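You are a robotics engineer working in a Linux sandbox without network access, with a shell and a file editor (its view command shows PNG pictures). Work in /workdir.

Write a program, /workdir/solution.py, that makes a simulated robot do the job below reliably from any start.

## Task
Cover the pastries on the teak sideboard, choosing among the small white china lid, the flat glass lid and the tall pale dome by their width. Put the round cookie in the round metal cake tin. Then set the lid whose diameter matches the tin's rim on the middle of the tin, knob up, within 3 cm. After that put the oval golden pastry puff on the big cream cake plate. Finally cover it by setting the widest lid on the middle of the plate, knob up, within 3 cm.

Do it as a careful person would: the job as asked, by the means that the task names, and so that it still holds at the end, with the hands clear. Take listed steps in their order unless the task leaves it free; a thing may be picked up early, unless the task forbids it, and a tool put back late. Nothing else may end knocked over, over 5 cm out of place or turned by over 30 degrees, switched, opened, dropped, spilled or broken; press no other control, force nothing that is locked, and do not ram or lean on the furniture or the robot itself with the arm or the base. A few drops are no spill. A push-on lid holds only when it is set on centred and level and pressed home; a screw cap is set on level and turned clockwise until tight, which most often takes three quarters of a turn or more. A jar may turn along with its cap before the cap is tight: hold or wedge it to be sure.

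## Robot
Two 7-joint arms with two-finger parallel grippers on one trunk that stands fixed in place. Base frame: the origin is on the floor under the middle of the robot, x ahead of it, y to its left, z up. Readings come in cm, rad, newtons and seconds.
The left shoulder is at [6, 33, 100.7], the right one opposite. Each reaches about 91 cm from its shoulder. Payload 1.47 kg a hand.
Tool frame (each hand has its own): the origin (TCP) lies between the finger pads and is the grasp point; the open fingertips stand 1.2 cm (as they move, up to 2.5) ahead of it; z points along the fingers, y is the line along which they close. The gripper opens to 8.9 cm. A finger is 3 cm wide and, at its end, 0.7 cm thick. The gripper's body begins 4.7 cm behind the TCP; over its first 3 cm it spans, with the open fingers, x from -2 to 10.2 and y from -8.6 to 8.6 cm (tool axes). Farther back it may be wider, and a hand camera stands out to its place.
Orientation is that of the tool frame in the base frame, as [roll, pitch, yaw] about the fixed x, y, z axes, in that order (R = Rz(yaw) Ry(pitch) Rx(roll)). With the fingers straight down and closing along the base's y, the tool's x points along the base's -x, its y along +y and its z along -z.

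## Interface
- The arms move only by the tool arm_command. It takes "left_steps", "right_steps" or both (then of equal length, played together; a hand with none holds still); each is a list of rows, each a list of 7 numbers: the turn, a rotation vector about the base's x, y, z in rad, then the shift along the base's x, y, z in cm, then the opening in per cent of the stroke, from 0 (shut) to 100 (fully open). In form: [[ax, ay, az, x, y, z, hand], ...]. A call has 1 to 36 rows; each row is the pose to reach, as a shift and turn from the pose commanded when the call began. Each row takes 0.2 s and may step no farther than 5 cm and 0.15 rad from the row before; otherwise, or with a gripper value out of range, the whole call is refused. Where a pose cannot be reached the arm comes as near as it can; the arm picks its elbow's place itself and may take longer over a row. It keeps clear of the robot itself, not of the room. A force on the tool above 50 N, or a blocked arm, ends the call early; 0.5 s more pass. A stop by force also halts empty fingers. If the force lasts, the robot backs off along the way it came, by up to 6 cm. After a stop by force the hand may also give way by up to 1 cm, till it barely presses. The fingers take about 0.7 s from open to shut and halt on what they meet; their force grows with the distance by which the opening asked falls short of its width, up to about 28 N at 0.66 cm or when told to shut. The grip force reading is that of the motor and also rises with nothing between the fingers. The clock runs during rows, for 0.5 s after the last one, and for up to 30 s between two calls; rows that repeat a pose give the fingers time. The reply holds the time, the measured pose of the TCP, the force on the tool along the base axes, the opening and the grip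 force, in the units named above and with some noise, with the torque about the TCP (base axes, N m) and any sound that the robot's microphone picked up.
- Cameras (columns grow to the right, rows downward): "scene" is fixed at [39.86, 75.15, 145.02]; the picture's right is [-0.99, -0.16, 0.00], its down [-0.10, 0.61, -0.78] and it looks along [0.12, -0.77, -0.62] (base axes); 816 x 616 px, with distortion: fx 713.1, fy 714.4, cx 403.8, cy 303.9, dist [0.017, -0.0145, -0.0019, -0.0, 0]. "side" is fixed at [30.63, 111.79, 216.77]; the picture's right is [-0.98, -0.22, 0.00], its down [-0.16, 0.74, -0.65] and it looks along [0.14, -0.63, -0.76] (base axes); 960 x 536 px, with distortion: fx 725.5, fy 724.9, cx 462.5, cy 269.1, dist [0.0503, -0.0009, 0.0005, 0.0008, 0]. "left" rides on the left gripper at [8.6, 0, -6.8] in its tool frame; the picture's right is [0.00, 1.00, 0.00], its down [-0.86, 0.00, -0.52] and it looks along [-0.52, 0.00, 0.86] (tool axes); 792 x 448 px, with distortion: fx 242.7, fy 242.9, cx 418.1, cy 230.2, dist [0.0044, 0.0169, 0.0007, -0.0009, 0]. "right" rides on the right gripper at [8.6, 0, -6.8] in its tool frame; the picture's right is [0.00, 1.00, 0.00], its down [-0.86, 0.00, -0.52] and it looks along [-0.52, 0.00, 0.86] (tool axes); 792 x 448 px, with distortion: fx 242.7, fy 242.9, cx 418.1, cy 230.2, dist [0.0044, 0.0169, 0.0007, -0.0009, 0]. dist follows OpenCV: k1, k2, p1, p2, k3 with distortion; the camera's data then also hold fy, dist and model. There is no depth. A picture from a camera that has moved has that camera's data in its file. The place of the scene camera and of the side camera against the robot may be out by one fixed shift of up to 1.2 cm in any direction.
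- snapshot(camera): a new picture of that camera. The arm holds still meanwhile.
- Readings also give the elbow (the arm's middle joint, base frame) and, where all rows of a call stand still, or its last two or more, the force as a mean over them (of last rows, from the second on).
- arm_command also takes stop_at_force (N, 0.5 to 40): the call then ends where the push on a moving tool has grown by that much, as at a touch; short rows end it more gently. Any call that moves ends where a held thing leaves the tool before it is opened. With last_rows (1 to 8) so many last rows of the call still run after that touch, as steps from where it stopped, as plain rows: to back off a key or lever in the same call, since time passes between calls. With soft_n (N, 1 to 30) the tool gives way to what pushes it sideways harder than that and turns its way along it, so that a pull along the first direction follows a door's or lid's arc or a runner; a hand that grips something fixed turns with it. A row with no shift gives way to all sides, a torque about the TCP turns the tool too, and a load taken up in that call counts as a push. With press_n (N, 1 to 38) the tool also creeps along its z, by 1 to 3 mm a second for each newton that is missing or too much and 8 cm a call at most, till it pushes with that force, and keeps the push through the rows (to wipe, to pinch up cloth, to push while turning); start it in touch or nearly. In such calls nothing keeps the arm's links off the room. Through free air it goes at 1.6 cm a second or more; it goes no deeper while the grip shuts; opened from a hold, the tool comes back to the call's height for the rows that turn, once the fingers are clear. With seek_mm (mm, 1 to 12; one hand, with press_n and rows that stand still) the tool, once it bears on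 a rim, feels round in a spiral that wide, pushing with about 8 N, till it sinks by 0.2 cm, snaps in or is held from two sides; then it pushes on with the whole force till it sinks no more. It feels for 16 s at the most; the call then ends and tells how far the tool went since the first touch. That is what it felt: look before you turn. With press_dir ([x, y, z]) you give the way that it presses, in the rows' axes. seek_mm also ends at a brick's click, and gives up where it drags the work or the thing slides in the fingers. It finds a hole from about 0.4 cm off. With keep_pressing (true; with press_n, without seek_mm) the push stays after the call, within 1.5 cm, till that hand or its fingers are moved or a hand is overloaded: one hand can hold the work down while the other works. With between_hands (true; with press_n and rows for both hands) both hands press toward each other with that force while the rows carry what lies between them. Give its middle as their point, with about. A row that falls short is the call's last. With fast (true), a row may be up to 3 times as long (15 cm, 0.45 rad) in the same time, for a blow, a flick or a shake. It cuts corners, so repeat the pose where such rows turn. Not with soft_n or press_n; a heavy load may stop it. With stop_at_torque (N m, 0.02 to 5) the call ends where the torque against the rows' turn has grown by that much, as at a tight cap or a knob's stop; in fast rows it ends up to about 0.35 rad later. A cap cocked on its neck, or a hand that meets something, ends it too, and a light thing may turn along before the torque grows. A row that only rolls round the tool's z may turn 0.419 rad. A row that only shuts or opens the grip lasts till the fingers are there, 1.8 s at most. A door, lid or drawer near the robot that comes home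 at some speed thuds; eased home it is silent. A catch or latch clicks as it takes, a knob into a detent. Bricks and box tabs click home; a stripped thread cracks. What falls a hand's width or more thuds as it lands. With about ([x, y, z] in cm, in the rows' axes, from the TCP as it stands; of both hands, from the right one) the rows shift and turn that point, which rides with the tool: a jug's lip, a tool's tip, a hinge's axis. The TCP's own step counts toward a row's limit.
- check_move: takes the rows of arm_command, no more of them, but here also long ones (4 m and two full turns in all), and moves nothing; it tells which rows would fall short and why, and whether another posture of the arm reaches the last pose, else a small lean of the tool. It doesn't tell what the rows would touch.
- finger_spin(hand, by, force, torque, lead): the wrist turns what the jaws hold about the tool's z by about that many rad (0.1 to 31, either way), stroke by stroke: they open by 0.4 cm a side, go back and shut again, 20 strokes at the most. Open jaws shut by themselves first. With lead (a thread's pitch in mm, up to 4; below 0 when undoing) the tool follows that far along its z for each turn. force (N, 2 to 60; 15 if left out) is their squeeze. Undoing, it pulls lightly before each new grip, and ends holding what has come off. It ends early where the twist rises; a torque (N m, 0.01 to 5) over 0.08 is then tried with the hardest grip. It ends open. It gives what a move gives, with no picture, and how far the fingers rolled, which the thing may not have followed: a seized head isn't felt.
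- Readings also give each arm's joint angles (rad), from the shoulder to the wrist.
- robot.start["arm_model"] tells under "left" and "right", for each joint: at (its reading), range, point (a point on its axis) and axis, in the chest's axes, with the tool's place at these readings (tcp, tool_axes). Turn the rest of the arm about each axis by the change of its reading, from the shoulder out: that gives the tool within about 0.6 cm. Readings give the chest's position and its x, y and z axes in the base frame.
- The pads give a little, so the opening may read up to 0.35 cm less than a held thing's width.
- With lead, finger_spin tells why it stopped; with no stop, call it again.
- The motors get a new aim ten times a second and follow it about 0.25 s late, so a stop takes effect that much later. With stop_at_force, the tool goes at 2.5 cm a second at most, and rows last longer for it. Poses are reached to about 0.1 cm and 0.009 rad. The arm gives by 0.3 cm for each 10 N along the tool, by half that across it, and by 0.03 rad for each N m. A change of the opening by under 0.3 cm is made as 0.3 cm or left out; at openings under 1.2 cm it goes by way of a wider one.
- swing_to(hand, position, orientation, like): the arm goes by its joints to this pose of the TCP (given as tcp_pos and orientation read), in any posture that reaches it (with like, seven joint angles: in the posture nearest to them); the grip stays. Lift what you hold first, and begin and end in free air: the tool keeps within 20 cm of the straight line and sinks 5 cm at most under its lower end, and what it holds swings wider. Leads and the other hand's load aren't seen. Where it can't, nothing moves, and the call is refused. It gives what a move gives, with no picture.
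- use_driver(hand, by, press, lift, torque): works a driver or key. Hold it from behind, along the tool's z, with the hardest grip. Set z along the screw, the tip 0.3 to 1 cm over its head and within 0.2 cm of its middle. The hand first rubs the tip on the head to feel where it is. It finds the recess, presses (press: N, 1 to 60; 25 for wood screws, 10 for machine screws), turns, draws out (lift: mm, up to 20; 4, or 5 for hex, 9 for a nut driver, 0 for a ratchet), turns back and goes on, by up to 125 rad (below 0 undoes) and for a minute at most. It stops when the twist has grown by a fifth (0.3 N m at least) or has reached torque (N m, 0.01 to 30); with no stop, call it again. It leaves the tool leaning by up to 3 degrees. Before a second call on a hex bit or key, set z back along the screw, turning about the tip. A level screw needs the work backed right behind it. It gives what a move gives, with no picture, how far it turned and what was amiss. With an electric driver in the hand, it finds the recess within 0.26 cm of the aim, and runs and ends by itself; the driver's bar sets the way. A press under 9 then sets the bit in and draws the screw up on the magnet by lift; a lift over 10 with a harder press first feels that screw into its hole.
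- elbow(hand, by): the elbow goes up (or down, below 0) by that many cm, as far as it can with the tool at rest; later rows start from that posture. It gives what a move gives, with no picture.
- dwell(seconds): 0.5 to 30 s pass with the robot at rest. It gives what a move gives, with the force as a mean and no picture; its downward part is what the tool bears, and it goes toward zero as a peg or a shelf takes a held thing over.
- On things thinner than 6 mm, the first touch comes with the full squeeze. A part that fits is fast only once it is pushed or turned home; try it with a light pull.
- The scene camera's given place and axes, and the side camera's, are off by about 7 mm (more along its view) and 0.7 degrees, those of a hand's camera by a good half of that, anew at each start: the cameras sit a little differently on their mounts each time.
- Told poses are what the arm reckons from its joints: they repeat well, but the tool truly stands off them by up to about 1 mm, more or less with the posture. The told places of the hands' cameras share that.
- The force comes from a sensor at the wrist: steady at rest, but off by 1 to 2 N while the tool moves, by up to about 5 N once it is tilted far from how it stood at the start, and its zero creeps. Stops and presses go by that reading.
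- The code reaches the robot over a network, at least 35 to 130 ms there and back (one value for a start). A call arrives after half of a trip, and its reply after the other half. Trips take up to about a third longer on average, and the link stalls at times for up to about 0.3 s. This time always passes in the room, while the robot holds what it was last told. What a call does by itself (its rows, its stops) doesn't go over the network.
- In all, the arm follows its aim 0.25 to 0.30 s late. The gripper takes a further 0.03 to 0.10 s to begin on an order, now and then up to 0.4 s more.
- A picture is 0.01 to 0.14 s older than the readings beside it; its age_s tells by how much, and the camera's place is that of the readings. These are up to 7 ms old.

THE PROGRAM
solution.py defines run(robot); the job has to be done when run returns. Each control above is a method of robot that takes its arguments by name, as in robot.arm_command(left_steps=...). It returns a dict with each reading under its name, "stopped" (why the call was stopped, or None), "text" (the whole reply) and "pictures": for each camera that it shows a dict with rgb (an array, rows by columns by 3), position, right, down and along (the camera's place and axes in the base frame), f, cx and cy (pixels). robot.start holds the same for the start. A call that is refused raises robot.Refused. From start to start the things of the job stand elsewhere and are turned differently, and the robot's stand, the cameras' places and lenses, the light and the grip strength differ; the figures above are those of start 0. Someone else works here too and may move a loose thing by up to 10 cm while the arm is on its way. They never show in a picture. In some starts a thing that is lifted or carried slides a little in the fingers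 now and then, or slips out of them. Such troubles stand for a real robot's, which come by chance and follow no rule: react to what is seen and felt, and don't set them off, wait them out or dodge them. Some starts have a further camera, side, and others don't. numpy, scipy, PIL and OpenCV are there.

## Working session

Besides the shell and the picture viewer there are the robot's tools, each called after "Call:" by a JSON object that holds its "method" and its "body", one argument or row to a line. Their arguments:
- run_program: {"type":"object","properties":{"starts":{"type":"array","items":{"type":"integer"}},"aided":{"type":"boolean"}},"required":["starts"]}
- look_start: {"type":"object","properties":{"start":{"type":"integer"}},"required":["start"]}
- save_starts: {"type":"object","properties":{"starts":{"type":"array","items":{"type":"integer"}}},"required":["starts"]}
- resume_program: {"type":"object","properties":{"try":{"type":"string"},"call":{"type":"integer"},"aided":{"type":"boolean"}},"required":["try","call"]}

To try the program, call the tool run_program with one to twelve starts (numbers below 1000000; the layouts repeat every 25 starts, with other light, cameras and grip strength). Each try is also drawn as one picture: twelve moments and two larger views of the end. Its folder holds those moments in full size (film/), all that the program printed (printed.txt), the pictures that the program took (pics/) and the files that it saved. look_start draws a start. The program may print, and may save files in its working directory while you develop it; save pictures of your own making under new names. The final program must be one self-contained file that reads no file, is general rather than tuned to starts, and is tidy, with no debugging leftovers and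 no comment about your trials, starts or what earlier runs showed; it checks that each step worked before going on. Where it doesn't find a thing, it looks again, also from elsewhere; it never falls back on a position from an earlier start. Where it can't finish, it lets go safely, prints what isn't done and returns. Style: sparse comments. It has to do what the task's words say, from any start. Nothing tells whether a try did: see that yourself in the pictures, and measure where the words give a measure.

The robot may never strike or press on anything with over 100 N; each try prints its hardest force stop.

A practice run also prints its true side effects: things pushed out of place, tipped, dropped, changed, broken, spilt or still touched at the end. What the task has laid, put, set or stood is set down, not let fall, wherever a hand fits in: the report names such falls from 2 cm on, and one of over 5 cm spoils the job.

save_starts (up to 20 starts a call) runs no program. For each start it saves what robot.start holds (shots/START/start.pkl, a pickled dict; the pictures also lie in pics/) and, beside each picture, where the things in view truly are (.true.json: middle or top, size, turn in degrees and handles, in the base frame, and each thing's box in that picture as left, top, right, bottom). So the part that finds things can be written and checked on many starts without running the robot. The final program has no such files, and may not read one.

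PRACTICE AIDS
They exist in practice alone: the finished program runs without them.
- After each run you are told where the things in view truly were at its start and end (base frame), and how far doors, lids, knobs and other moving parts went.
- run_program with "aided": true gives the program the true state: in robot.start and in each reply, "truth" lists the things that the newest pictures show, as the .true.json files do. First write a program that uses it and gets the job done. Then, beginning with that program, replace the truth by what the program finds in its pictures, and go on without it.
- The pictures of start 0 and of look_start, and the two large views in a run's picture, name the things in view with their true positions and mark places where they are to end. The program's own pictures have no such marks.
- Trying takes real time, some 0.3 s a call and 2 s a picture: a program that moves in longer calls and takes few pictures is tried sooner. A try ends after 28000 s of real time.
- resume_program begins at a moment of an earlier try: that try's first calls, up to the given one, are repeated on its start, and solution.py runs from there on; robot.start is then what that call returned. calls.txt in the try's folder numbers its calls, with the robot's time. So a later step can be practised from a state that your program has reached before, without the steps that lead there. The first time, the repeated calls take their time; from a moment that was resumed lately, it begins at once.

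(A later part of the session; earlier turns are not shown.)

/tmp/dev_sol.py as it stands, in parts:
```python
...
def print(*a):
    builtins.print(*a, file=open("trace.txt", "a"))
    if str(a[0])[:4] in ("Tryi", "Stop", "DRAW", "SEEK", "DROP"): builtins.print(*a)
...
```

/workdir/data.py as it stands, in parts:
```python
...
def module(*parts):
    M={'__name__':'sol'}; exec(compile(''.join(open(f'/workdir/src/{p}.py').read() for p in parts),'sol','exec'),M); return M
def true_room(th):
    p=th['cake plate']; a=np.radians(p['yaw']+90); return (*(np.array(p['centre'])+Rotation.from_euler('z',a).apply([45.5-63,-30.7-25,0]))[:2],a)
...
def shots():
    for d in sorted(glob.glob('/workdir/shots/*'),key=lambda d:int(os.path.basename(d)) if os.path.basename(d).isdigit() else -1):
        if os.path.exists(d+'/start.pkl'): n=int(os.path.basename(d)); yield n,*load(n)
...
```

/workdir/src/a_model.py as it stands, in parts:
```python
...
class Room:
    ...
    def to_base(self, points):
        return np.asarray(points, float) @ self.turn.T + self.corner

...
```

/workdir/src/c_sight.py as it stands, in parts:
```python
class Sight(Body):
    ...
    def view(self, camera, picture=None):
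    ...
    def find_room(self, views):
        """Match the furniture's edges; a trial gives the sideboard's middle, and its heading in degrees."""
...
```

```bash
cd /workdir; cat src/c_motion.py src/c_sight.py
```

```text
class Body:
    """The robot's readings, and moves that keep clear of the room."""

    def __init__(self, robot):
        self.robot, self.reading = robot, robot.start
        self.arms = {hand: Arm(robot.start, hand) for hand in HANDS}
        self.asked = {hand: min(self.gap(hand), STROKE) for hand in HANDS}
        self.things = known_things()
        self.room, self.hand = None, "left"

    def gap(self, hand):
        return self.reading[hand + "_finger_gap"]

    def squeeze(self, hand):
        return self.reading[hand + "_finger_force"]

    def joints(self, hand):
        return np.array(self.reading[hand + "_joint angles"])

    def bearing(self, hand, point):
        """Direction of a point from the shoulder: the heading at which the wrist is in mid range."""
        x, y = point[:2] - self.arms[hand].points[0, :2]
        return np.arctan2(y, x)

    def pose(self, hand):
        """The measured pose, its heading counted the way round that the wrist is wound."""
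        tcp, (roll, pitch, yaw) = np.array(self.reading[hand + "_tcp_pos"]), self.reading[hand + "_orientation"]
        wound = self.bearing(hand, tcp) + self.arms[hand].side * self.joints(hand)[6]
        return np.array([*tcp, wrap(roll - np.pi), -pitch, wound + wrap(yaw - wound)])

    def bulk(self, hand):
        middles, radii = self.arms[hand].spheres(self.arms[hand].forward(self.joints(hand)[None]), self.gap(hand))
        return middles[0], radii

    def solids(self, but=None):
        parts = [part for thing in self.things if thing.at is not None and thing is not but for part in thing.solids()]
        return np.r_[self.room.furniture, np.reshape(parts, (-1, 8))]

    def parked(self, hand):
        """Solids that stand for an arm when it is parked."""
        x, y, _ = HOMES[hand]
        return np.array([[x, y, 126, 0, 0, 16, 8, 0], [5, 1.1 * y, 118, 0, 0, 24, 14, 0]])

    def send(self, hand, rows, **guard):
        openings = np.full(len(rows), 100 * np.clip(self.asked[hand] / STROKE, 0, 1))
        self.reading = self.robot.arm_command(**{hand + "_steps": np.c_[rows, openings].tolist()}, **guard)
        return self.reading["stopped"]

    def set_gap(self, hand, gap):
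        self.asked[hand] = float(gap)
        self.send(hand, np.zeros((1, 6)))

    def move(self, hand, keys, stride=3.5, **guard):
        """Go through the key poses; gives the reason if the arm stopped early."""
        here = self.pose(hand)
        poses = between(np.vstack([here, keys]), stride, 0.13)
        most = 36 if np.ptp(poses[:, 5]) < 2 else 22     # rows a call, which must turn by less than half a circle
        for part in np.array_split(poses, -(-len(poses) // most)):
            turns = Rotation.from_matrix(tool_axes(part) @ tool_axes(here).T).as_rotvec()
            stopped = self.send(hand, np.c_[turns, part[:, :3] - here[:3]], **guard)
            here = self.pose(hand)
            if stopped:
                return stopped
            if np.abs((here - part[-1]) * [1, 1, 1, 10, 10, 10]).max() > 0.8:
                return "the arm fell short"
        return None

    def go(self, hand, keys):
        """Move through free air; if the arm is stopped, it goes back a little the way it came."""
        way = np.vstack([self.pose(hand), between(np.vstack([self.pose(hand), keys]), 3.5, 0.13)])
        stopped = self.move(hand, keys)
        if stopped:
            self.move(hand, way[np.linalg.norm(way - self.pose(hand), axis=1).argmin()::-1][:4])
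            raise Stuck(stopped)

    def strain(self, hand, keys, gap, solids, lead_in=False):
        """Cost of leading the hand through key poses [path, key, pose]: closeness to solids and lack of reach.

        The shoulder's dead point is avoided too, since the elbow may leave it to either side.
        """
        arm, keys = self.arms[hand], np.concatenate([np.tile(self.pose(hand), (len(keys), 1, 1)), keys], 1)
        skip = between(keys[:, :2], 9, 0.5).shape[1] - 1 if lead_in else 0
        frames, misses = arm.follow(self.joints(hand), between(keys, 9, 0.5))
        middles, radii = arm.spheres([part[:, skip:] for part in frames], np.reshape(gap, (-1, 1)))
        clear = np.stack([(outside(*gaps) - radii.astype(np.float32)).min(-1) for gaps in self.room.gaps(middles, solids)], -1)
        close = np.maximum(0, 3.5 - clear) ** 2
        spare = arm.reach - np.linalg.norm(frames[2][:, skip:, 5] - arm.points[0], axis=-1).max(1)
        axes = np.moveaxis(frames[3], 2, 0)
        dead = np.sqrt(np.abs(1 - (axes[0] * axes[2]).sum(-1) ** 2) + (axes[1] * axes[3]).sum(-1) ** 2).min(1)
        return (close.max(1).sum(1) + 2 * close.mean(1).sum(1) + 200 * np.maximum(0, -clear.min((1, 2))) + 600 * np.maximum(0, 0.5 - dead) ** 2
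                + 10 * np.maximum(0, 1.5 - spare) ** 2 + 400 * np.maximum(0, misses[:, skip:].max(1) - 0.1) + 3 * misses.max(1))

    def travel(self, hand, goal, but=None):
        """Take the empty hand to a pose by the clearest way with two turning points."""
        here, (middles, radii) = self.pose(hand), self.bulk(other(hand))
        keep = radii > 1.9
        solids = np.r_[self.solids(but), np.c_[middles, 0 * middles[:, :2], radii + 1, radii + 1, 0 * radii][keep][::2]]

        def keys(trials):
            shares = np.array([[1 / 3], [2 / 3]])
            vias = here + shares * (goal - here) + trials.reshape(-1, 2, 6)
            vias[..., 2] = np.maximum(vias[..., 2], TOP + 10)
            return np.concatenate([vias, np.tile(goal, (len(trials), 1, 1))], 1)

        def cost(trials):
            legs = np.diff(keys(trials), axis=1, prepend=np.tile(here, (len(trials), 1, 1)))
            rows = np.maximum(np.linalg.norm(legs[..., :3], axis=-1) / 3.5, np.linalg.norm(legs[..., 3:], axis=-1) / 0.13)
            return self.strain(hand, keys(trials), self.gap(hand), solids) + 0.3 * rows.sum(1)

        reach = np.tile([14, 14, 12, 0.1, 0.5, 0.6], 2)
        best, value = search(cost, -reach, reach, usual=0, size=64)
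        if value > 2 * HOPELESS:
            raise Stuck(f"no clear way for the {hand} hand")
        self.go(hand, keys(best[None])[0])

    def park(self, hand):
        """Draw a hand back beside its shoulder, out of the other's way."""
        home, here = HOMES[hand], self.pose(hand)
        if np.linalg.norm(here[:3] - home) < 12:
            return

        def cost(trials):
            effort = np.linalg.norm(trials[:, :3] - home, axis=1) + 3 * np.abs(trials[:, 3:] - here[3:]).sum(1)
            return self.strain(hand, trials[:, None], self.gap(hand), self.solids(), lead_in=True) + effort

        self.travel(hand, search(cost, [*home - 6, 0, -0.2, -2.8], [*home + 6, 0, 0.5, 2.8], size=48)[0])

    def take_up(self, hand):
        self.park(other(hand))
        self.hand = hand

    def watch(self, point, height):
        """Bring a hand camera to look down on a point from about this height, its picture lying along the sideboard."""
        def cost(hand, trials):
            tool, solids = tool_axes(trials), np.r_[self.solids(), self.parked(other(hand))]
            ray = point - eye_of(trials)
            aim = (ray * (tool @ [-0.28, 0, 0.96])).sum(1) / np.linalg.norm(ray, axis=1)
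            view = 600 * (1 - aim) + 25 * (ray[:, :2] ** 2).sum(1) / height ** 2 + 0.2 * (ray[:, 2] + height) ** 2
            return (self.strain(hand, trials[:, None], self.gap(hand), solids, lead_in=True) + view
                    + 12 * (trials[:, 5] - self.room.heading) ** 2)

        low, high = [*point + [-35, -25, height - 22], 0, 0, -2.5], [*point + [5, 25, height], 0, 0.9, 2.5]
        plans = {hand: search(lambda trials: cost(hand, trials), low, high, size=64, rounds=6) for hand in HANDS}
        hand = min(HANDS, key=lambda hand: plans[hand][1] + 25 * (hand != self.hand))
        self.take_up(hand)
        self.travel(hand, plans[hand][0])


def other(hand):
    return HANDS[hand == "left"]


class Sight(Body):
    """Finds the room and the things in it."""

    def __init__(self, robot):
        super().__init__(robot)
        self.cameras = [camera for camera in robot.start["pictures"] if camera not in HANDS]
        self.gains = {camera: white_balance(picture) for camera, picture in robot.start["pictures"].items()}
        self.errors = {camera: np.zeros(3) for camera in self.gains}
        self.trust, self.held = dict.fromkeys(HANDS, 0.4), None

    def view(self, camera, picture=None):
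        view = View(picture or self.robot.snapshot(camera=camera)["pictures"][camera], self.gains[camera])
        if camera in HANDS:
            if self.trust[camera] < 0.85 and not self.held:
                self.align_with_fingers(camera, view)
            view.eye += tool_axes(self.pose(camera)) @ self.errors[camera]
        else:
            view.eye += self.errors[camera]
        for hand in HANDS:
            middles, radii = self.bulk(hand)
            view.blank(middles, radii + (0.1 if hand == camera else 1))
        return view

    def align_with_fingers(self, hand, view):
        """Learn how a hand's camera sits on its mount from where it sees the fingers."""
        pose, gap, layer = self.pose(hand), self.gap(hand), view.layer("black")
        finger = across(FINGER, 0.075, 5) + [0, gap / 2, fingertip(gap)]
        points = np.r_[finger, finger * [1, -1, 1]]

        def cost(errors):
            return 0.02 * (errors ** 2).sum(1) - view.match(layer, (points - errors[:, None, None]) @ tool_axes(pose).T + pose[:3])

        error, value = search(cost, [-1.3] * 3, [1.3] * 3, size=192, rounds=7)
        if -value > self.trust[hand]:
            self.errors[hand], self.trust[hand] = error, -value

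    def align_with_things(self, camera, view):
        """Learn the error of a fixed camera from the things that a hand's camera has placed."""
        layers = {thing: view.layer(thing.colour) for thing in self.things if thing.at is not None}

        def cost(errors, slack):
            shifts = np.c_[errors, np.zeros((len(errors), 4))]
            return -sum(view.likeness(layer, thing, thing.state() - shifts, slack) for thing, layer in layers.items())

        rough, _ = search(lambda errors: cost(errors, 0.9), [-3.5] * 3, [3.5] * 3)
        self.errors[camera], _ = search(lambda errors: cost(errors, 0), rough - 1.5, rough + 1.5, size=64, rounds=5)
        view.eye += self.errors[camera]

    def find_room(self, views):
        """Match the furniture's edges; a trial gives the sideboard's middle, and its heading in degrees."""
        layers = [(view, view.layer(kind), edges) for view in views for kind, edges in LANDMARKS.items()]

        def cost(trials, spread, count):
            turns = Rotation.from_euler("z", -trials[:, 2:], degrees=True).as_matrix()[:, None]
            middles = bundle(trials[:, 0], trials[:, 1], TOP)[:, None, None]
            return -sum(len(edges) * view.match(layer, (across(edges, spread, count) - MIDDLE) @ turns + middles)
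                        for view, layer, edges in layers)

        if self.room:
            best = np.array([*self.room.to_base(MIDDLE)[:2], np.degrees(self.room.heading)])
        else:
            best, _ = search(lambda trials: cost(trials, 3, 4), [35, -55, -65], [90, 55, 65], size=2048, rounds=3)
        for spread in (1, 0.3):
            reach = spread * np.array([6, 9, 7])
            best, _ = search(lambda trials: cost(trials, spread, 10), best - reach, best + reach)
        heading = np.radians(best[2])
        self.room = Room(*best[:2] - Rotation.from_euler("z", heading).apply(MIDDLE)[:2], heading)

    def resting(self, thing, trials):
        """The states in which the thing comes to rest at these places: level, or leaning on another thing.

        The heights and leans of the trials are corrections, which count only where it may lie askew.
        """
        rests, radius = np.zeros((len(trials), 7)), thing.radius
        for under in self.things:
            if (thing.pinch and not under.lost and under not in (thing, self.held and self.held.thing)
                    and under.radius > max(4, 0.8 * radius) and (thing.at is None or under.at[2] < thing.at[2] + 0.5)):
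                x, y = (under.at[:2] - trials[:, :2]).T
                away, rise = np.hypot(x, y) + 1e-6, under.seat(thing)[2] - TOP
                hollow = thing.height > 3
                pivot = (away ** 2 + radius ** 2 - under.radius ** 2) / (2 * away) if hollow else away - under.radius
                slope = np.where(pivot < 0, 0, np.minimum(rise / (radius + np.abs(pivot)), 0.8))
                height, angle = np.where(pivot < 0, rise, radius * slope), np.arcsin(slope)
                higher = (pivot < (0.9 * radius if thing.knob else 0)) & (height > rests[:, 2])
                rests[higher] = bundle(0, 0, height, 0, angle * y / away, -angle * x / away, 0)[higher]
        states = trials + rests + [0, 0, TOP, 0, 0, 0, 0]
        level = (np.hypot(rests[:, 4], rests[:, 5]) == 0) & (not thing.tumbled())
        states[level] -= trials[level] * [0, 0, 1, 0, 1, 1, 0]
        states[:, 2] = np.maximum(states[:, 2], TOP + radius * np.sin(np.hypot(states[:, 4], states[:, 5])))
        return states

    def guesses(self, thing):
        """Trials spread over the sideboard, or round the thing's last place."""
        yaws = np.arange(4 if thing.oval else 1) * np.pi / 4
        depth, along, yaw = (part.ravel() for part in np.meshgrid(np.arange(2, 46), np.arange(88), yaws))
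        trials = np.c_[self.room.to_base(bundle(depth, along, 0)), bundle(yaw, 0, 0, 1)]
        return trials if thing.lost else trials[np.linalg.norm(trials[:, :2] - thing.at[:2], axis=1) < 12]

    def fit(self, thing, views, measure=False):
        """The state in which the thing is seen best, how well, and how well it is seen at its last place."""
        alike = [thing.colour] if thing.colour == "golden" or thing.tumbled() else ["grey", "pale"]
        rivals = [item for item in self.things if item is not thing and not item.lost and not item.floor
                  and (item.colour in alike or self.held and item is self.held.thing)]
        layers = [view.layer(thing.colour, rivals) for view in views]

        def cost(trials, slack=0):
            states = self.resting(thing, trials)
            seen = np.array([view.likeness(layer, thing, states, slack) for view, layer in zip(views, layers)])
            walls = self.room.gaps(states[:, :3] + [0, 0, thing.height], self.room.furniture[:2])
            buried = sum((upright < 0) * np.maximum(0, thing.radius - 2.5 - level) for level, upright in walls)
            return ((trials * [0, 0, 0.1, 0, 1, 1, 0]) ** 2).sum(1) + 0.1 * buried - (seen * np.abs(seen)).sum(0)

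        def refined(trial):
            leaning = self.resting(thing, trial[None] + [0, 0, 0, 0, 0.01, 0, 0])[0, 4:6].any()
            reach = np.array([1.5, 1.5, 2 * leaning, 0.5 * thing.oval, 0.2 * leaning, 0.2 * leaning, 0.08 * measure])
            return search(cost, trial - reach, trial + reach, trial, size=8 * np.count_nonzero(reach) ** 2 + 16, rounds=6)

        fits, before, doubt = [], 0, np.array([0.35, 0.35, 0, 0, 0, 0, 0])
        if thing.at is not None:
            last = thing.state() * [1, 1, 0, 1, 0, 0, 1]
            last[4:6] = 0 if thing.lost else thing.lean - self.resting(thing, last[None])[0, 4:6]
            fits, before = [refined(last)], search(cost, last - doubt, last + doubt, size=16, rounds=1)[1]
            if thing.lost and thing.tumbled():
                reach = np.array([10, 10, 1, 0, 0.4, 0.4, 0])
                fits.append(refined(search(lambda trials: cost(trials, 0.7), last - reach, last + reach, size=768)[0]))
        if thing.lost or fits[0][1] > -0.3 * len(views):
            trials = self.guesses(thing)
            rough = cost(trials, 0.45 + 0.05 * thing.radius) if len(trials) else []
            for _ in range(min(4, len(trials))):
                peak = trials[rough.argmin()]
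                rough[np.linalg.norm(trials[:, :2] - peak[:2], axis=1) < 2.5] = np.inf
                fits.append(refined(peak))
        best, value = min(fits, key=lambda fit: fit[1])
        return self.resting(thing, best[None])[0], *np.sqrt(np.maximum(0, [-value, -before]))

    def find(self, thing, views, measure=False):
        """Update where the thing lies, and if asked its width; False if it is not seen."""
        state, clearness, _ = self.fit(thing, views, measure)
        if clearness > SEEN:
            thing.settle(state)
            if measure:
                thing.width = 2 * thing.rings[0][1] * state[6]
        return clearness > SEEN

    def screened(self, thing, eyes):
        """Whether a tall thing stands between this one and each eye."""
        rays = np.linspace(eyes, thing.at + [0, 0, thing.height], 40, axis=-2)
        tall = [item.solids()[0] for item in self.things if item is not thing and item.at is not None and item.height > 3]
        return np.any([outside(*gaps).min(-1) < 0.8 for gaps in self.room.gaps(rays, np.reshape(tall, (-1, 8)))], 0)

    def look_again(self, thing, view):
        thing.lost = not (self.find(thing, [view]) or self.screened(thing, view.eye))

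    def check(self, thing, views):
        """Update the place of a thing that may be half hidden, but only if it is seen better elsewhere; gives its shift."""
        (state, clearness, before), place = self.fit(thing, views), thing.at
        least, lead = (0.2, 0.1) if len(views) > 1 and thing.colour == "grey" else (0.45, 0.2)
        if clearness > max(least, before + lead):
            thing.settle(state)
        return np.linalg.norm(thing.at - place)

    def check_others(self, thing, views):
        """Check all other things that lie in the open; gives the largest shift."""
        known, shifts = [item for item in self.things if not item.lost], [0]
        for item in known:
            hidden = any(cover.at[2] + cover.height > item.at[2] + item.height
                         and np.linalg.norm((cover.at - item.at)[:2]) < cover.radius - 2 for cover in known)
            if item is not thing and not hidden:
                shifts.append(self.check(item, views))
        return max(shifts)

    def views(self):
        return [self.view(camera) for camera in (self.hand, *self.cameras)]

    def seek(self, thing, measure=False):
        """Look for a thing over the whole sideboard, from one place after another."""
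        thing.lost = True
        stations = [] if thing.at is None else [np.append(self.room.from_base(thing.at)[:2], TOP)]
        for station in stations + [MIDDLE + shift for shift in ([0, 0, 0], [0, -20, 0], [0, 25, 0], [12, -5, 0])]:
            try:
                self.watch(self.room.to_base(station), 34)
            except Stuck:
                continue
            if self.find(thing, self.views(), measure):
                return True
        return False

    def survey(self):
        """Find the room and the things in the first pictures, then measure them from above."""
        first = {camera: self.view(camera, picture) for camera, picture in self.robot.start["pictures"].items()}
        self.find_room(first.values())
        for thing in reversed(self.things):
            self.find(thing, first.values())
        middle = np.mean([thing.at for thing in self.things if thing.floor and not thing.lost] or [self.room.to_base(MIDDLE)], 0)
        self.hand = min(HANDS, key=lambda hand: np.linalg.norm(middle - self.arms[hand].points[0]))
        self.watch(self.room.to_base(MIDDLE), 38)
        above = self.view(self.hand)
        missing = [thing for thing in reversed(self.things) if not self.find(thing, [above], measure=True)]
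        for camera in self.cameras:
            self.align_with_things(camera, first[camera])
        self.find_room([above, *first.values()])
        for thing in missing:
            self.seek(thing, measure=True)
```

```bash
cd /workdir; cat src/d_job.py
```

```text
@dataclass
class Grip:
    hand: str
    thing: Thing
    heading: float
    tilt: float
    roll: float
    shy: float          # from 0 for a deep grip to 1 for the very fingertips
    swing: float        # turn between taking and setting down
    short: float        # how far short of the middle it is set down, to spare reach
    aside: np.ndarray   # shift of the hover pose
    path: list          # shifts and tips by which the thing is drawn out

    def __post_init__(self):
        self.span = self.thing.span(self.heading)

    def pose(self, base, tip=0):
        return tipped(self.level(base, self.heading), base, np.add(self.thing.lean, tip))

    def level(self, base, heading):
        return grip_pose(self.thing, base, self.roll, self.tilt, heading, self.span, self.shy)

    def hover(self):
        return backed_off(self.pose(self.thing.at), 6, 4) + self.aside

    def drawn_out(self):
        return [self.pose(self.thing.at + shift, tip) for shift, tip in self.path]

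    def shaky(self):
        return self.span > 2.2 * self.thing.pinch[1] or abs(self.roll) > 0.15 or self.shy > 0.4


class Job(Sight):
    def __init__(self, robot):
        super().__init__(robot)
        self.mishaps, self.trail, self.shifted = [], [], []
        self.undone = ["cookie into the tin", "matching lid on the tin", "puff onto the plate", "widest lid on the plate"]

    def in_place(self, thing, vessel):
        if thing.lost or vessel.lost:
            return False
        off = thing.at - vessel.seat(thing)
        room = 2.0 if thing.knob else vessel.radius - thing.radius if vessel.height > 3 else 4.0
        return np.hypot(*off[:2]) < room and abs(off[2]) < 1 and np.hypot(*thing.lean) < 0.15

    def arch(self, thing, start, goal):
        """Heights over the straight way, at the SHARES, at which the thing clears what is beneath even if it slides in the fingers."""
        if goal[2] == TOP:
            return 1.2 * SHARES
        solids = self.solids(thing)[len(FURNITURE):] * [1, 1, 1, 1, 1, 1, 1, 0]
        points = np.linspace(start, goal + 0 * start, 41, axis=-2)
        beneath = np.stack([level < thing.radius + 1.5 for level, _ in self.room.gaps(points, solids)], -1)
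        ground = np.where(beneath, solids[:, 2] + solids[:, 5], TOP + 0.8).max(-1)
        steps = maximum_filter1d(ground, 11, mode="nearest") - points[..., 2]
        clearance = (2.6 if thing.knob else 1.6) + thing.radius * np.sin(np.hypot(*thing.lean))
        return np.concatenate([steps[..., ::5], ground[..., -1:] - goal[2]], -1) + clearance

    def way_out(self, thing, goal):
        """Shifts of the thing's base, and how it is tipped there, by which it is drawn out from what hems it in.

        A lid under the blind cannot be lifted far, so its near edge is raised to pass over the plate's rim.
        """
        solids, raised, start = self.solids(thing), 1.05 * UP[:3], thing.at + 2.6 * UP[:3]
        if goal[2] == TOP:
            return [(0 * raised if thing.knob else raised, 0)]

        def under_blind(places):
            return self.room.from_base(places)[..., 0] + thing.radius - FURNITURE[0, 0]

        roofed = thing.height < 3 and under_blind(start) > 0
        fixed = np.arange(len(solids)) < len(FURNITURE)
        bottoms, tops = solids[:, 2] - solids[:, 5], solids[:, 2] + solids[:, 5]
        beside = (tops > start[2] - (0.6 if roofed else 2.4)) & (bottoms < start[2] + thing.height)
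        above = fixed & (bottoms < start[2] + thing.height + 10)
        if thing.flat() or any(level < thing.radius - 1 for level, _ in self.room.gaps(thing.at, solids[beside & ~fixed])):
            return [(raised, 0), (start - thing.at, 0)]

        def places(trials):
            return start + bundle(trials[..., ::2], trials[..., 1::2], 0)

        def cost(trials):
            stops = np.concatenate([places(0 * trials[:, :2]), places(trials), np.tile(goal, (len(trials), 1, 1))], 1)
            points = np.linspace(stops[:, 1:], stops[:, :-1], 10, endpoint=False, axis=2)
            gaps = np.stack([level for level, _ in self.room.gaps(points, solids)], -1) - thing.radius
            close = np.maximum(0, 2.5 - gaps) ** 2 + 10 * np.maximum(0, 0.5 - gaps)
            tight = close[:, :2][..., beside].reshape(len(trials), 20, -1)
            cramped = (np.maximum(0, [[6], [14]] - (gaps[:, :2, 0][..., above] + thing.radius)) * [[0.6], [0.25]]) ** 2
            brink = np.maximum(0, thing.radius + 5 - self.room.from_base(stops[:, 1:3])[..., 0]) ** 2
            return ((tight.max(1) + tight.mean(1)).sum(1) + 3 * close[:, 1, 0][:, above].sum(1) + cramped.sum((1, 2))
                    + close[:, 2][..., above].max(1).sum(1) + 0.4 * self.arch(thing, stops[:, 2], goal).mean(1)
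                    + 0.5 * brink.sum(1) + 0.15 * np.linalg.norm(np.diff(stops[:, :3], axis=1), axis=-1).sum(1))

        stops = places(search(cost, [-5, -5, -18, -18], [5, 5, 18, 18], usual=0, size=256, rounds=6)[0])
        tips = roofed * np.clip(0.22 - 0.04 * under_blind(stops), 0, 0.3)
        shifts = stops - thing.at + np.outer(thing.radius * np.sin(tips), UP[:3])
        return [(raised, 0), *zip(shifts, np.outer(tips, self.room.turn[:2, 1])), (shifts[-1], 0)]

    def way_over(self, grip, pose, start, goal):
        """From a pose that holds the thing at `start`: the poses along its arch, on the goal, and drawn back."""
        toward = (self.arms[grip.hand].points[0] - goal) * [1, 1, 0]
        down = grip.level(goal + np.multiply.outer(grip.short, toward / np.linalg.norm(toward)), grip.heading + grip.swing)
        way = [pose + share * (down - pose) + rise * UP for share, rise in zip(SHARES, self.arch(grip.thing, start, goal))]
        return [*way, down, backed_off(down, 5, 5)]

    def plan_grip(self, hand, thing, goal, path, size):
        """The best way for this hand to take the thing and to set it down, with its cost."""
        solids = np.r_[self.solids(thing), self.parked(other(hand))]
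        easy, here = self.bearing(hand, thing.at), self.pose(hand)
        tilts, roll, liking = ((0, 1.35), 0, 0.8) if thing.knob else ((-0.65, 1.0), 0.25, 0)
        if thing.flat():
            tilts, roll = (-0.5, 0.5), 0

        def grips(trials):
            return Grip(hand, thing, *trials.T[:6], bundle(*trials.T[6:], 0, 0, 0, 0), path)

        def cost(trials):
            grip = grips(trials)
            keys = [grip.hover(), grip.pose(thing.at), *grip.drawn_out()]
            keys += self.way_over(grip, keys[-1], thing.at + path[-1][0], goal)
            length, width = thing.pinch[:2]
            slant = (length ** 2 - width ** 2) * np.sin(2 * (grip.heading - thing.yaw)) * 2 / grip.span ** 2
            by_corners = (thing.flat() and goal[2] > TOP) * ramp(np.abs(grip.tilt), 0.11, 0.19)
            unease = ((8 if thing.knob else 20 if roll else 150) * (grip.tilt - liking) ** 2 + 30 * by_corners + 300 * grip.roll ** 2
                      + np.abs(grip.swing) + 6 * grip.short ** 2 + 0.15 * (grip.aside ** 2).sum(-1) + np.abs(grip.heading - here[5])
                      + 100 * slant ** 2 + 8 * (grip.span - 2 * width) + 20 * grip.shy + 8 * self.screened(thing, eye_of(keys[0])))
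            return self.strain(hand, np.stack(keys, 1), thing.opening(grip.heading), solids, lead_in=True) + unease

        best, value = search(cost, [easy - 3, tilts[0], -roll, 0, -1.7, 0, -5, -5],
                             [easy + 3, tilts[1], roll, bool(thing.knob), 1.7, thing.leeway(), 5, 5],
                             [easy if thing.knob else np.nan, np.nan, np.nan, 0, self.bearing(hand, goal) - easy, 0, 0, 0], size, rounds=6)
        return grips(best), value

    def choose_grip(self, thing, goal):
        """Plan for the hand at work; search harder, and for the other hand, while no good plan is found."""
        plans, path = [], self.way_out(thing, goal)
        for hand, size, good in ((self.hand, 96, 25), (other(self.hand), 96, 40), (self.hand, 400, 60), (other(self.hand), 400, 0)):
            grip, value = self.plan_grip(hand, thing, goal, path, size)
            plans.append((value + 12 * (hand != self.hand) + 20 * self.mishaps.count((hand, thing)), value, grip))
            rank, value, grip = min(plans, key=lambda plan: plan[0])
            if rank < good:
                break
        return grip, value

    def clearing(self, thing):
        """The most open spot nearby to which the thing could slide; for a flat one, where a hand can stand upright."""
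        solids, shares = self.solids(thing), np.linspace(0, 1, 8)[:, None]
        standing = (solids[:, 2] - solids[:, 5] < thing.at[2] + thing.height) & (solids[:, 2] + solids[:, 5] > thing.at[2] + 0.5)

        def crowding(trials):
            places = thing.at + shares * bundle(*trials.T[:2], 0)[:, None]
            gaps = np.stack([level for level, _ in self.room.gaps(places, solids)], -1)
            scrape = np.maximum(0, np.minimum(gaps[:, 0], thing.radius + 1) - gaps.min(1))[:, standing]
            brink = np.maximum(0, thing.radius + 3.5 - self.room.from_base(places[:, -1])[:, 0])
            cost = (np.maximum(0, thing.radius + 8 - gaps[:, -1]) ** 2).sum(1) + 100 * (scrape.sum(1) + brink)
            if thing.flat():
                upright = grip_pose(thing, places[:, -1], 0, 0.1, trials[:, 2], thing.span(0), 0)[:, None]
                cost += 2 * np.min([self.strain(hand, upright, thing.opening(0), solids, lead_in=True) for hand in HANDS], 0, initial=40)
            return cost + np.linalg.norm(trials[:, :2], axis=1)

        return np.append(thing.at[:2] + search(crowding, [-12, -12, -2.5], [12, 12, 2.5], size=192)[0][:2], TOP)

    def draw_out(self, thing, goal):
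        """Slide a pastry that the fingers cannot get round to the goal, with shut fingertips on its top."""
        solids, shift, spot = self.solids(thing), (goal - thing.at) * [1, 1, 0], thing.at + [0, 0, thing.height]

        def poses(trials):
            touch = backed_off(bundle(*spot, 0, *trials.T), fingertip(0), 1.5 * np.abs(np.sin(trials[:, :1])))
            touch[:, :2] += (1.5 * np.sign(trials[:, 0]) * np.cos(trials[:, 0]))[:, None] * bundle(np.cos(trials[:, 1]), np.sin(trials[:, 1]))
            end = touch + np.r_[shift, 0, 0, 0]
            return np.stack([backed_off(touch, 3, 4), touch + 2.5 * UP, touch, end, backed_off(end, 3, 5)], 1)

        plans = {hand: search(lambda trials: self.strain(hand, poses(trials), 0, np.r_[solids, self.parked(other(hand))], True),
                              [0, -3], [1.1, 3], size=48) for hand in HANDS}
        hand = min(HANDS, key=lambda hand: plans[hand][1] + 15 * (hand != self.hand))
        if plans[hand][1] > HOPELESS:
            raise Stuck(f"the {thing.name} is out of reach")
        hover, above, touch, end, clear = poses(plans[hand][0][None])[0]
        self.take_up(hand)
        self.asked[hand] = 0
        self.travel(hand, hover)
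        if self.move(hand, [above, touch - UP], stride=0.4, stop_at_force=3) and self.pose(hand)[2] < touch[2] + 2:
            self.move(hand, self.pose(hand) + end - touch, stride=0.6, press_n=3, press_dir=[0, 0, -1])
            thing.at = goal
        self.move(hand, [self.pose(hand) + 2 * UP, backed_off(self.pose(hand), 3, 5)])

    def approach(self, grip):
        """Bring the open fingers round the thing, looking at each stage; False if anything there has moved."""
        hand, thing = grip.hand, grip.thing
        place, yaw = thing.at, thing.yaw
        self.take_up(hand)
        self.asked[hand] = float(thing.opening(grip.heading))
        self.travel(hand, grip.hover())
        views = self.views()
        self.look_again(thing, views[0])

        def undisturbed(leeway):
            turned = thing.oval and abs(wrap(2 * (thing.yaw - yaw))) > 0.6
            return not thing.lost and not turned and np.linalg.norm(thing.at - place) < leeway

        if self.check_others(thing, views) > 1 or not undisturbed(1.2):
            return False
        clear = not self.move(hand, backed_off(grip.pose(thing.at), 2, 1), stop_at_force=8)
        self.look_again(thing, self.view(hand))
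        if clear and undisturbed(1.5):
            place, clear = thing.at, self.settle(grip)
            views = self.views()
            self.check_others(thing, views)
            if self.check(thing, views[:1]) < 0.7 and clear:
                thing.at = place
                return True
        if not clear:
            self.mishaps.append((hand, thing))
        self.move(hand, backed_off(self.pose(hand), 4, 4))
        return False

    def settle(self, grip):
        """Lower the fingers round the thing; for a flat one, so far that they rest on the top once they are closed."""
        hand, thing = grip.hand, grip.thing
        pose = grip.pose(thing.at)
        if not thing.flat():
            self.move(hand, [backed_off(pose, 2, 1), pose], stride=0.5, stop_at_force=5)
            return np.linalg.norm((self.pose(hand) - pose)[:3]) < 0.4
        growth = fingertip(grip.span) - fingertip(self.gap(hand))
        self.move(hand, [backed_off(pose, 2, 1), pose + 0.8 * UP], stride=0.5, stop_at_force=5)
        self.move(hand, pose - 0.7 * UP, stride=0.2, stop_at_force=3)
        touch = self.pose(hand)
        return touch[2] < pose[2] - growth + 0.45 and not self.move(hand, touch + (growth - 0.14) * UP)

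    def holds(self, grip):
        return 1.1 * grip.thing.pinch[1] < self.gap(grip.hand) < grip.span + 0.8 and self.squeeze(grip.hand) > 1.6

    def pinch(self, grip):
        """Close on a brittle pastry until it is held with 5 to 10 N; the jaws make a fine step only with a run-up."""
        gap = grip.span + 0.05
        while gap > 1.1 * grip.thing.pinch[1]:
            self.set_gap(grip.hand, gap)
            force = self.squeeze(grip.hand)
            if force > 5:
                return
            if force > 1.6:
                self.set_gap(grip.hand, gap + 1)
            gap -= (7.5 - force) / 30 if force > 1.6 else JAW_STEP

    def carry(self, grip, keys, stride):
        stopped = self.move(grip.hand, keys, stride=stride)
        if self.holds(grip) and self.squeeze(grip.hand) < 3:
            self.set_gap(grip.hand, self.asked[grip.hand] - JAW_STEP)
        if not self.holds(grip):
            raise Stuck(f"the {grip.thing.name} slipped out")
        if stopped:
            raise Stuck(stopped)
        grip.thing.at = self.held_at(grip)
        self.trail += keys

    def lift(self, grip):
        self.held, self.trail = grip, [self.pose(grip.hand)]
        if grip.thing.knob:
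            self.set_gap(grip.hand, 0)
        else:
            self.pinch(grip)
        if not self.holds(grip):
            raise Stuck(f"the fingers missed the {grip.thing.name}")
        keys = grip.drawn_out()
        self.carry(grip, keys[:1], 0.5)
        self.carry(grip, keys, 1.5)

    def cross(self, grip, goal):
        """Carry the held thing to just over the goal, turning as suits best now; gives the height for setting it down."""
        solids, pose, start = self.solids(grip.thing), self.pose(grip.hand), self.held_at(grip)
        turned = pose[5] - grip.heading

        def cost(trials):
            grip.swing, grip.short = trials.T
            keys = np.stack(self.way_over(grip, pose, start, goal), 1)
            return self.strain(grip.hand, keys, grip.span + 1, solids) + np.abs(grip.swing - turned) + 6 * grip.short ** 2

        (grip.swing, grip.short), value = search(cost, [turned - 1.7, 0], [turned + 1.7, grip.thing.leeway()], size=32)
        if value > HOPELESS:
            raise Stuck(f"the place for the {grip.thing.name} is out of reach")
        *way, down, _ = self.way_over(grip, pose, start, goal)
        self.carry(grip, way, 3)
        return down[2]

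    def deliver(self, grip, vessel):
        for _ in range(4):
            level = self.cross(grip, vessel.seat(grip.thing))
            if self.check(vessel, self.views()) < 0.8 and self.lower(grip, level):
                return
        vessel.lost = True
        raise Stuck(f"the {grip.thing.name} does not come to rest on the {vessel.name}")

    def lower(self, grip, level):
        """Go down until the held thing is borne; False if that is not felt with the hand at about this level.

        With a flat thing the hand stops just short, since fingertips that land tighten their grip.
        """
        hand, flat, (force, creep) = grip.hand, grip.thing.flat(), (4.5, 0.2) if grip.thing.knob else (2, 0.07)
        for height, stride, push in ((1.8, 0.5, force + 2.5), (0.45, 2.5 * creep, force + 0.5), (0.25 if flat else -1, creep, force)):
            pose = self.pose(hand)
            touched = self.move(hand, pose + (level + height - pose[2]) * UP, stride=stride, stop_at_force=push)
            if not self.holds(grip):
                return True
        return (touched or flat) and self.pose(hand)[2] < level + 1.6

    def release(self):
        grip, self.held = self.held, None
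        hand, thing = grip.hand, grip.thing
        thing.yaw += self.pose(hand)[5] - grip.heading
        thing.at, thing.lean, thing.lost, thing.fell = self.held_at(grip), (0, 0), True, not self.holds(grip)
        self.set_gap(hand, max(self.gap(hand), 2 * thing.pinch[1]) + (2.0 if thing.knob else 1.0))
        pose = self.pose(hand)
        self.move(hand, [backed_off(pose, 2, 1), backed_off(pose, 5, 5)])

    def held_at(self, grip):
        pose = self.pose(grip.hand)
        return pose[:3] - grip_pose(grip.thing, np.zeros(3), *pose[3:], grip.span, grip.shy)[:3]

    def put_back(self):
        """After a mishap: take what is still held back along its way, and set it down where it was."""
        grip = self.held
        if self.holds(grip):
            self.move(grip.hand, [*self.trail[:0:-1], self.trail[0] + 1.8 * UP], stride=1.5)
            self.lower(grip, self.trail[0][2])
        self.release()

    def try_once(self, thing, vessel):
        """Carry the thing to the vessel or, if it cannot be held well where it lies, only into the open."""
        goal, direct, solids = vessel.seat(thing), True, self.solids(thing)
        grip, cost = self.choose_grip(thing, goal)
        awkward = (grip.shaky() or thing.flat() and cost > 40) and self.shifted.count(thing) < 2
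        if (awkward or cost > HOPELESS) and thing.at[2] < TOP + 1.5:
            spot = self.clearing(thing)
            if np.linalg.norm(spot - thing.at) > 2:
                shifting, shifting_cost = self.choose_grip(thing, spot)
                if cost > HOPELESS or shifting_cost < cost + 30:
                    goal, direct, grip, cost = spot, False, shifting, shifting_cost
        if cost > HOPELESS:
            if direct or thing.knob:
                raise Stuck(f"the {thing.name} is out of reach")
            self.draw_out(thing, goal)
        elif self.approach(grip):
            if np.abs(self.solids(thing) - solids).max() > 1:
                grip.path = self.way_out(thing, goal)
            self.lift(grip)
            if direct:
                self.deliver(grip, vessel)
            else:
                self.lower(grip, self.cross(grip, goal))
                self.shifted.append(thing)
            self.release()

    def bring(self, thing, vessel):
        """Put the thing in or on the vessel, and see that it is there. If it fell there, it is set down anew."""
        for tries_left in range(11, -1, -1):
            for item in (vessel, thing):
                if item.lost and not self.seek(item):
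                    raise Stuck(f"the {item.name} is nowhere to be seen")
            if self.in_place(thing, vessel) and not (thing.fell and tries_left > 3):
                return
            if not tries_left:
                raise Stuck(f"the {thing.name} could not be brought to the {vessel.name}")
            try:
                self.try_once(thing, vessel)
            except Stuck as trouble:
                print(f"Trying again: {trouble}")
                self.mishaps.append((self.hand, thing))
                if self.held:
                    self.put_back()
                else:
                    self.seek(thing)
            views = self.views()
            thing.lost = not self.find(thing, views)
            self.check_others(thing, views)

    def do(self):
        self.survey()
        cookie, puff, tin, plate, *lids = self.things
        lids = [lid for lid in lids if lid.width]
        if len(lids) < 2 or not tin.width:
            raise Stuck("the tin and the lids could not be measured")
        fitting, widest = min(lids, key=lambda lid: abs(lid.width - tin.width)), max(lids, key=lambda lid: lid.width)
        if fitting is widest or abs(fitting.width - tin.width) > 2:
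            raise Stuck("no lid of the tin's width is to be seen")
        steps = [(cookie, tin), (fitting, tin), (puff, plate), (widest, plate)]
        for thing, vessel in steps:
            self.bring(thing, vessel)
            self.undone.pop(0)
        self.undone = ["the last check of both lids"]
        self.watch(self.room.to_base(MIDDLE), 38)
        views = self.views()
        for lid, vessel in steps[1::2]:
            lid.lost = not self.find(lid, views)
            self.bring(lid, vessel)


def run(robot):
    job = Job(robot)
    try:
        job.do()
    except (Stuck, robot.Refused) as trouble:
        if job.held:
            job.put_back()
        print(f"Stopped: {trouble}. Not done: {'; '.join(job.undone)}.")
```

Call:
{"method": "save_starts", "body": {
  "starts": [110,135,160,185,210,235,260,285,310,335,360,385,410,435,460,485,510,535,560,585]
}}

```text
shots/110: start.pkl, pics/000_scene.true.json, pics/000_right.true.json, pics/000_left.true.json, pics/000_side.true.json
shots/135: start.pkl, pics/000_scene.true.json, pics/000_right.true.json, pics/000_left.true.json, pics/000_side.true.json
shots/160: start.pkl, pics/000_scene.true.json, pics/000_right.true.json, pics/000_left.true.json, pics/000_side.true.json
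shots/185: start.pkl, pics/000_scene.true.json, pics/000_right.true.json, pics/000_left.true.json, pics/000_side.true.json
shots/210: start.pkl, pics/000_scene.true.json, pics/000_right.true.json, pics/000_left.true.json, pics/000_side.true.json
shots/235: start.pkl, pics/000_scene.true.json, pics/000_right.true.json, pics/000_left.true.json, pics/000_side.true.json
shots/260: start.pkl, pics/000_scene.true.json, pics/000_right.true.json, pics/000_left.true.json, pics/000_side.true.json
shots/285: start.pkl, pics/000_scene.true.json, pics/000_right.true.json, pics/000_left.true.json, pics/000_side.true.json
shots/310: start.pkl, pics/000_scene.true.json, pics/000_right.true.json, pics/000_left.true.json, pics/000_side.true.json
shots/335: start.pkl, pics/000_scene.true.json, pics/000_right.true.json, pics/000_left.true.json, pics/000_side.true.json
shots/360: start.pkl, pics/000_scene.true.json, pics/000_right.true.json, pics/000_left.true.json, pics/000_side.true.json
shots/385: start.pkl, pics/000_scene.true.json, pics/000_right.true.json, pics/000_left.true.json, pics/000_side.true.json
shots/410: start.pkl, pics/000_scene.true.json, pics/000_right.true.json, pics/000_left.true.json, pics/000_side.true.json
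shots/435: start.pkl, pics/000_scene.true.json, pics/000_right.true.json, pics/000_left.true.json, pics/000_side.true.json
shots/460: start.pkl, pics/000_scene.true.json, pics/000_right.true.json, pics/000_left.true.json, pics/000_side.true.json
shots/485: start.pkl, pics/000_scene.true.json, pics/000_right.true.json, pics/000_left.true.json, pics/000_side.true.json
shots/510: start.pkl, pics/000_scene.true.json, pics/000_right.true.json, pics/000_left.true.json, pics/000_side.true.json
shots/535: start.pkl, pics/000_scene.true.json, pics/000_right.true.json, pics/000_left.true.json, pics/000_side.true.json
shots/560: start.pkl, pics/000_scene.true.json, pics/000_right.true.json, pics/000_left.true.json, pics/000_side.true.json
shots/585: start.pkl, pics/000_scene.true.json, pics/000_right.true.json, pics/000_left.true.json, pics/000_side.true.json
```

```bash
cd /workdir; cat data.py lib_dev.py; ls shots; nproc; ls runs | tail -12
```

```text
import glob,pickle,os,numpy as np,cv2
from lib_dev import load
from scipy.spatial.transform import Rotation
TRUE={"cookie":"cashew cookie","puff":"curry puff","tin":"round cake tin","plate":"cake plate","glass lid":"glass pot lid","dome":"cake dome","china lid":"china mug lid"}
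def module(*parts):
    M={'__name__':'sol'}; exec(compile(''.join(open(f'/workdir/src/{p}.py').read() for p in parts),'sol','exec'),M); return M
def true_room(th):
    p=th['cake plate']; a=np.radians(p['yaw']+90); return (*(np.array(p['centre'])+Rotation.from_euler('z',a).apply([45.5-63,-30.7-25,0]))[:2],a)
def base(t): return np.array([*t['centre'][:2],t['centre'][2]-t['size'][2]/2])
def shots():
    for d in sorted(glob.glob('/workdir/shots/*'),key=lambda d:int(os.path.basename(d)) if os.path.basename(d).isdigit() else -1):
        if os.path.exists(d+'/start.pkl'): n=int(os.path.basename(d)); yield n,*load(n)
def logs(pattern):
    for d in sorted(glob.glob('/workdir/runs/'+pattern)):
        if not os.path.exists(d+'/log.pkl'): continue
        L=pickle.load(open(d+'/log.pkl','rb')); F=sorted(glob.glob(d+'/pics/*.png')); n0=sum(os.path.basename(f).startswith('000') for f in F)
        F=[f"{d}/pics/000_{l['cam']}.png" for l in L[:n0]]+F[n0:]
        for l,f in zip(L,F): assert l['cam'] in f; l['file']=f
        yield d,L,n0
def picture(l): return dict(l['pic'],rgb=cv2.imread(l['file'])[:,:,::-1].copy())
import pickle, json, glob, numpy as np, cv2
def load(s):
    st=pickle.load(open(f'/workdir/shots/{s}/start.pkl','rb'))
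    th={}
    for f in glob.glob(f'/workdir/shots/{s}/pics/*.true.json'):
        for t in json.load(open(f))['things']: th[t['name']]=t
    return st,th
np.set_printoptions(precision=2,suppress=True,linewidth=160)
def Kd(p): return np.array([[p['f'],0,p['cx']],[0,p.get('fy',p['f']),p['cy']],[0,0,1.]]),np.array(p.get('dist',[0]*5),float)
def Rc(p): return np.array([p['right'],p['down'],p['along']],float)
def proj(p,X):
    X=np.atleast_2d(X).astype(float); K,d=Kd(p)
    return cv2.projectPoints((X-p['position'])@Rc(p).T,np.zeros(3),np.zeros(3),K,d)[0][:,0]
def rays(p,uv):
    K,d=Kd(p); n=cv2.undistortPoints(np.atleast_2d(uv).astype(float)[:,None],K,d)[:,0]
    r=np.c_[n,np.ones(len(n))]@Rc(p); return r/np.linalg.norm(r,axis=1)[:,None]
def onz(p,uv,z):
    r=rays(p,uv); o=np.array(p['position']); return o+r*((z-o[2])/r[:,2])[:,None]
def toS(th):
    "base -> frame of layout 0"
    a=np.radians(-90-th['cake plate']['yaw']); R=np.array([[np.cos(a),-np.sin(a),0],[np.sin(a),np.cos(a),0],[0,0,1]])
    t=np.array([63,25,83.9])-R@th['cake plate']['centre']; return R,t
def camS(p,th):
    R,t=toS(th); q=dict(p); q['position']=R@p['position']+t
    for k in ('right','down','along'): q[k]=R@p[k]
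    return q
def tri(obs):
    A=np.zeros((3,3));b=np.zeros(3)
    for p,uv in obs:
        r=rays(p,uv)[0]; M=np.eye(3)-np.outer(r,r); A+=M; b+=M@p['position']
    return np.linalg.solve(A,b)
def loadpic(f):
    p=json.load(open(f.replace('.png','.json')))
    for k in ('position','right','down','along'): p[k]=np.array(p[k],float)
    p['rgb']=cv2.imread(f)[:,:,::-1].copy(); return p
0
1
10
11
110
12
13
135
14
15
16
160
17
18
185
19
2
20
2010
21
210
22
23
235
24
25
260
285
3
310
335
35
360
385
4
410
435
44
460
485
5
50
510
535
560
585
6
60
7
8
9
2
035_start1018
035_start1020
035_start1021
035_start1024
036_start2001
036_start2002
036_start2010
036_start2011
036_start2012
036_start2015
036_start2019
036_start2021
```

Call:
{"method": "save_starts", "body": {
  "starts": [600,601,602,603,604,605,606,607,608,609,610,611,612,613,614,615,616,617,618,619]
}}

```text
shots/600: start.pkl, pics/000_scene.true.json, pics/000_right.true.json, pics/000_left.true.json, pics/000_side.true.json
shots/601: start.pkl, pics/000_scene.true.json, pics/000_right.true.json, pics/000_left.true.json, pics/000_side.true.json
shots/602: start.pkl, pics/000_scene.true.json, pics/000_right.true.json, pics/000_left.true.json, pics/000_side.true.json
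shots/603: start.pkl, pics/000_scene.true.json, pics/000_right.true.json, pics/000_left.true.json, pics/000_side.true.json
shots/604: start.pkl, pics/000_scene.true.json, pics/000_right.true.json, pics/000_left.true.json, pics/000_side.true.json
shots/605: start.pkl, pics/000_scene.true.json, pics/000_right.true.json, pics/000_left.true.json, pics/000_side.true.json
shots/606: start.pkl, pics/000_scene.true.json, pics/000_right.true.json, pics/000_left.true.json, pics/000_side.true.json
shots/607: start.pkl, pics/000_scene.true.json, pics/000_right.true.json, pics/000_left.true.json, pics/000_side.true.json
shots/608: start.pkl, pics/000_scene.true.json, pics/000_right.true.json, pics/000_left.true.json, pics/000_side.true.json
shots/609: start.pkl, pics/000_scene.true.json, pics/000_right.true.json, pics/000_left.true.json, pics/000_side.true.json
shots/610: start.pkl, pics/000_scene.true.json, pics/000_right.true.json, pics/000_left.true.json, pics/000_side.true.json
shots/611: start.pkl, pics/000_scene.true.json, pics/000_right.true.json, pics/000_left.true.json, pics/000_side.true.json
shots/612: start.pkl, pics/000_scene.true.json, pics/000_right.true.json, pics/000_left.true.json, pics/000_side.true.json
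shots/613: start.pkl, pics/000_scene.true.json, pics/000_right.true.json, pics/000_left.true.json, pics/000_side.true.json
shots/614: start.pkl, pics/000_scene.true.json, pics/000_right.true.json, pics/000_left.true.json, pics/000_side.true.json
shots/615: start.pkl, pics/000_scene.true.json, pics/000_right.true.json, pics/000_left.true.json, pics/000_side.true.json
shots/616: start.pkl, pics/000_scene.true.json, pics/000_right.true.json, pics/000_left.true.json, pics/000_side.true.json
shots/617: start.pkl, pics/000_scene.true.json, pics/000_right.true.json, pics/000_left.true.json, pics/000_side.true.json
shots/618: start.pkl, pics/000_scene.true.json, pics/000_right.true.json, pics/000_left.true.json, pics/000_side.true.json
shots/619: start.pkl, pics/000_scene.true.json, pics/000_right.true.json, pics/000_left.true.json, pics/000_side.true.json
```

```bash
cd /workdir; cat > rm1.py <<'E'
"""Room fit on all saved starts, with and without the side camera."""
import sys,time,numpy as np
from data import module,true_room,shots
M=module('a_model','b_view','c_motion','c_sight','d_job')
bad=0;N=0;T=0;errs=[]
for n,st,th in shots():
    if len(sys.argv)>1 and n not in map(int,sys.argv[1:]): continue
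    tr=true_room(th)
    for side in (1,0):
        if side and 'side' not in st['pictures']: continue
        s=dict(st,pictures={c:p for c,p in st['pictures'].items() if side or c!='side'})
        class R: start=s
        j=M['Job'](R)
        first={c:j.view(c,p) for c,p in s['pictures'].items()}
        t=time.process_time(); j.find_room(first.values()); T+=time.process_time()-t
        e=np.linalg.norm((j.room.to_base(M['MIDDLE'])-M['Room'](*tr).to_base(M['MIDDLE']))); a=np.degrees(j.room.heading-tr[2]); N+=1
        errs.append((e,abs(a)))
        if e>4 or abs(a)>4: bad+=1; print(n,n%25,'side' if side else 'noside','off',round(e,1),round(a,1),'true',np.round(tr[:2]),round(np.degrees(tr[2])),flush=True)
print(bad,'bad of',N,'cpu',T/N,'pct',np.percentile(errs,[50,90,100],axis=0))
E
OMP_NUM_THREADS=1 python rm1.py
```

```text
10 10 noside off 39.7 -0.1 true [ 14. -50.] -45
260 10 side off 5.7 -1.5 true [ 14. -50.] -45
260 10 noside off 5.7 -1.4 true [ 14. -50.] -45
616 16 noside off 4.5 0.2 true [ 46. -31.] 0
2010 10 side off 36.9 -20.7 true [ 14. -50.] -45
2010 10 noside off 32.2 -19.6 true [ 14. -50.] -45
6 bad of 142 cpu 0.9001932629647891 pct [[ 0.78  0.42]
 [ 1.76  1.06]
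 [39.66 20.68]]
```

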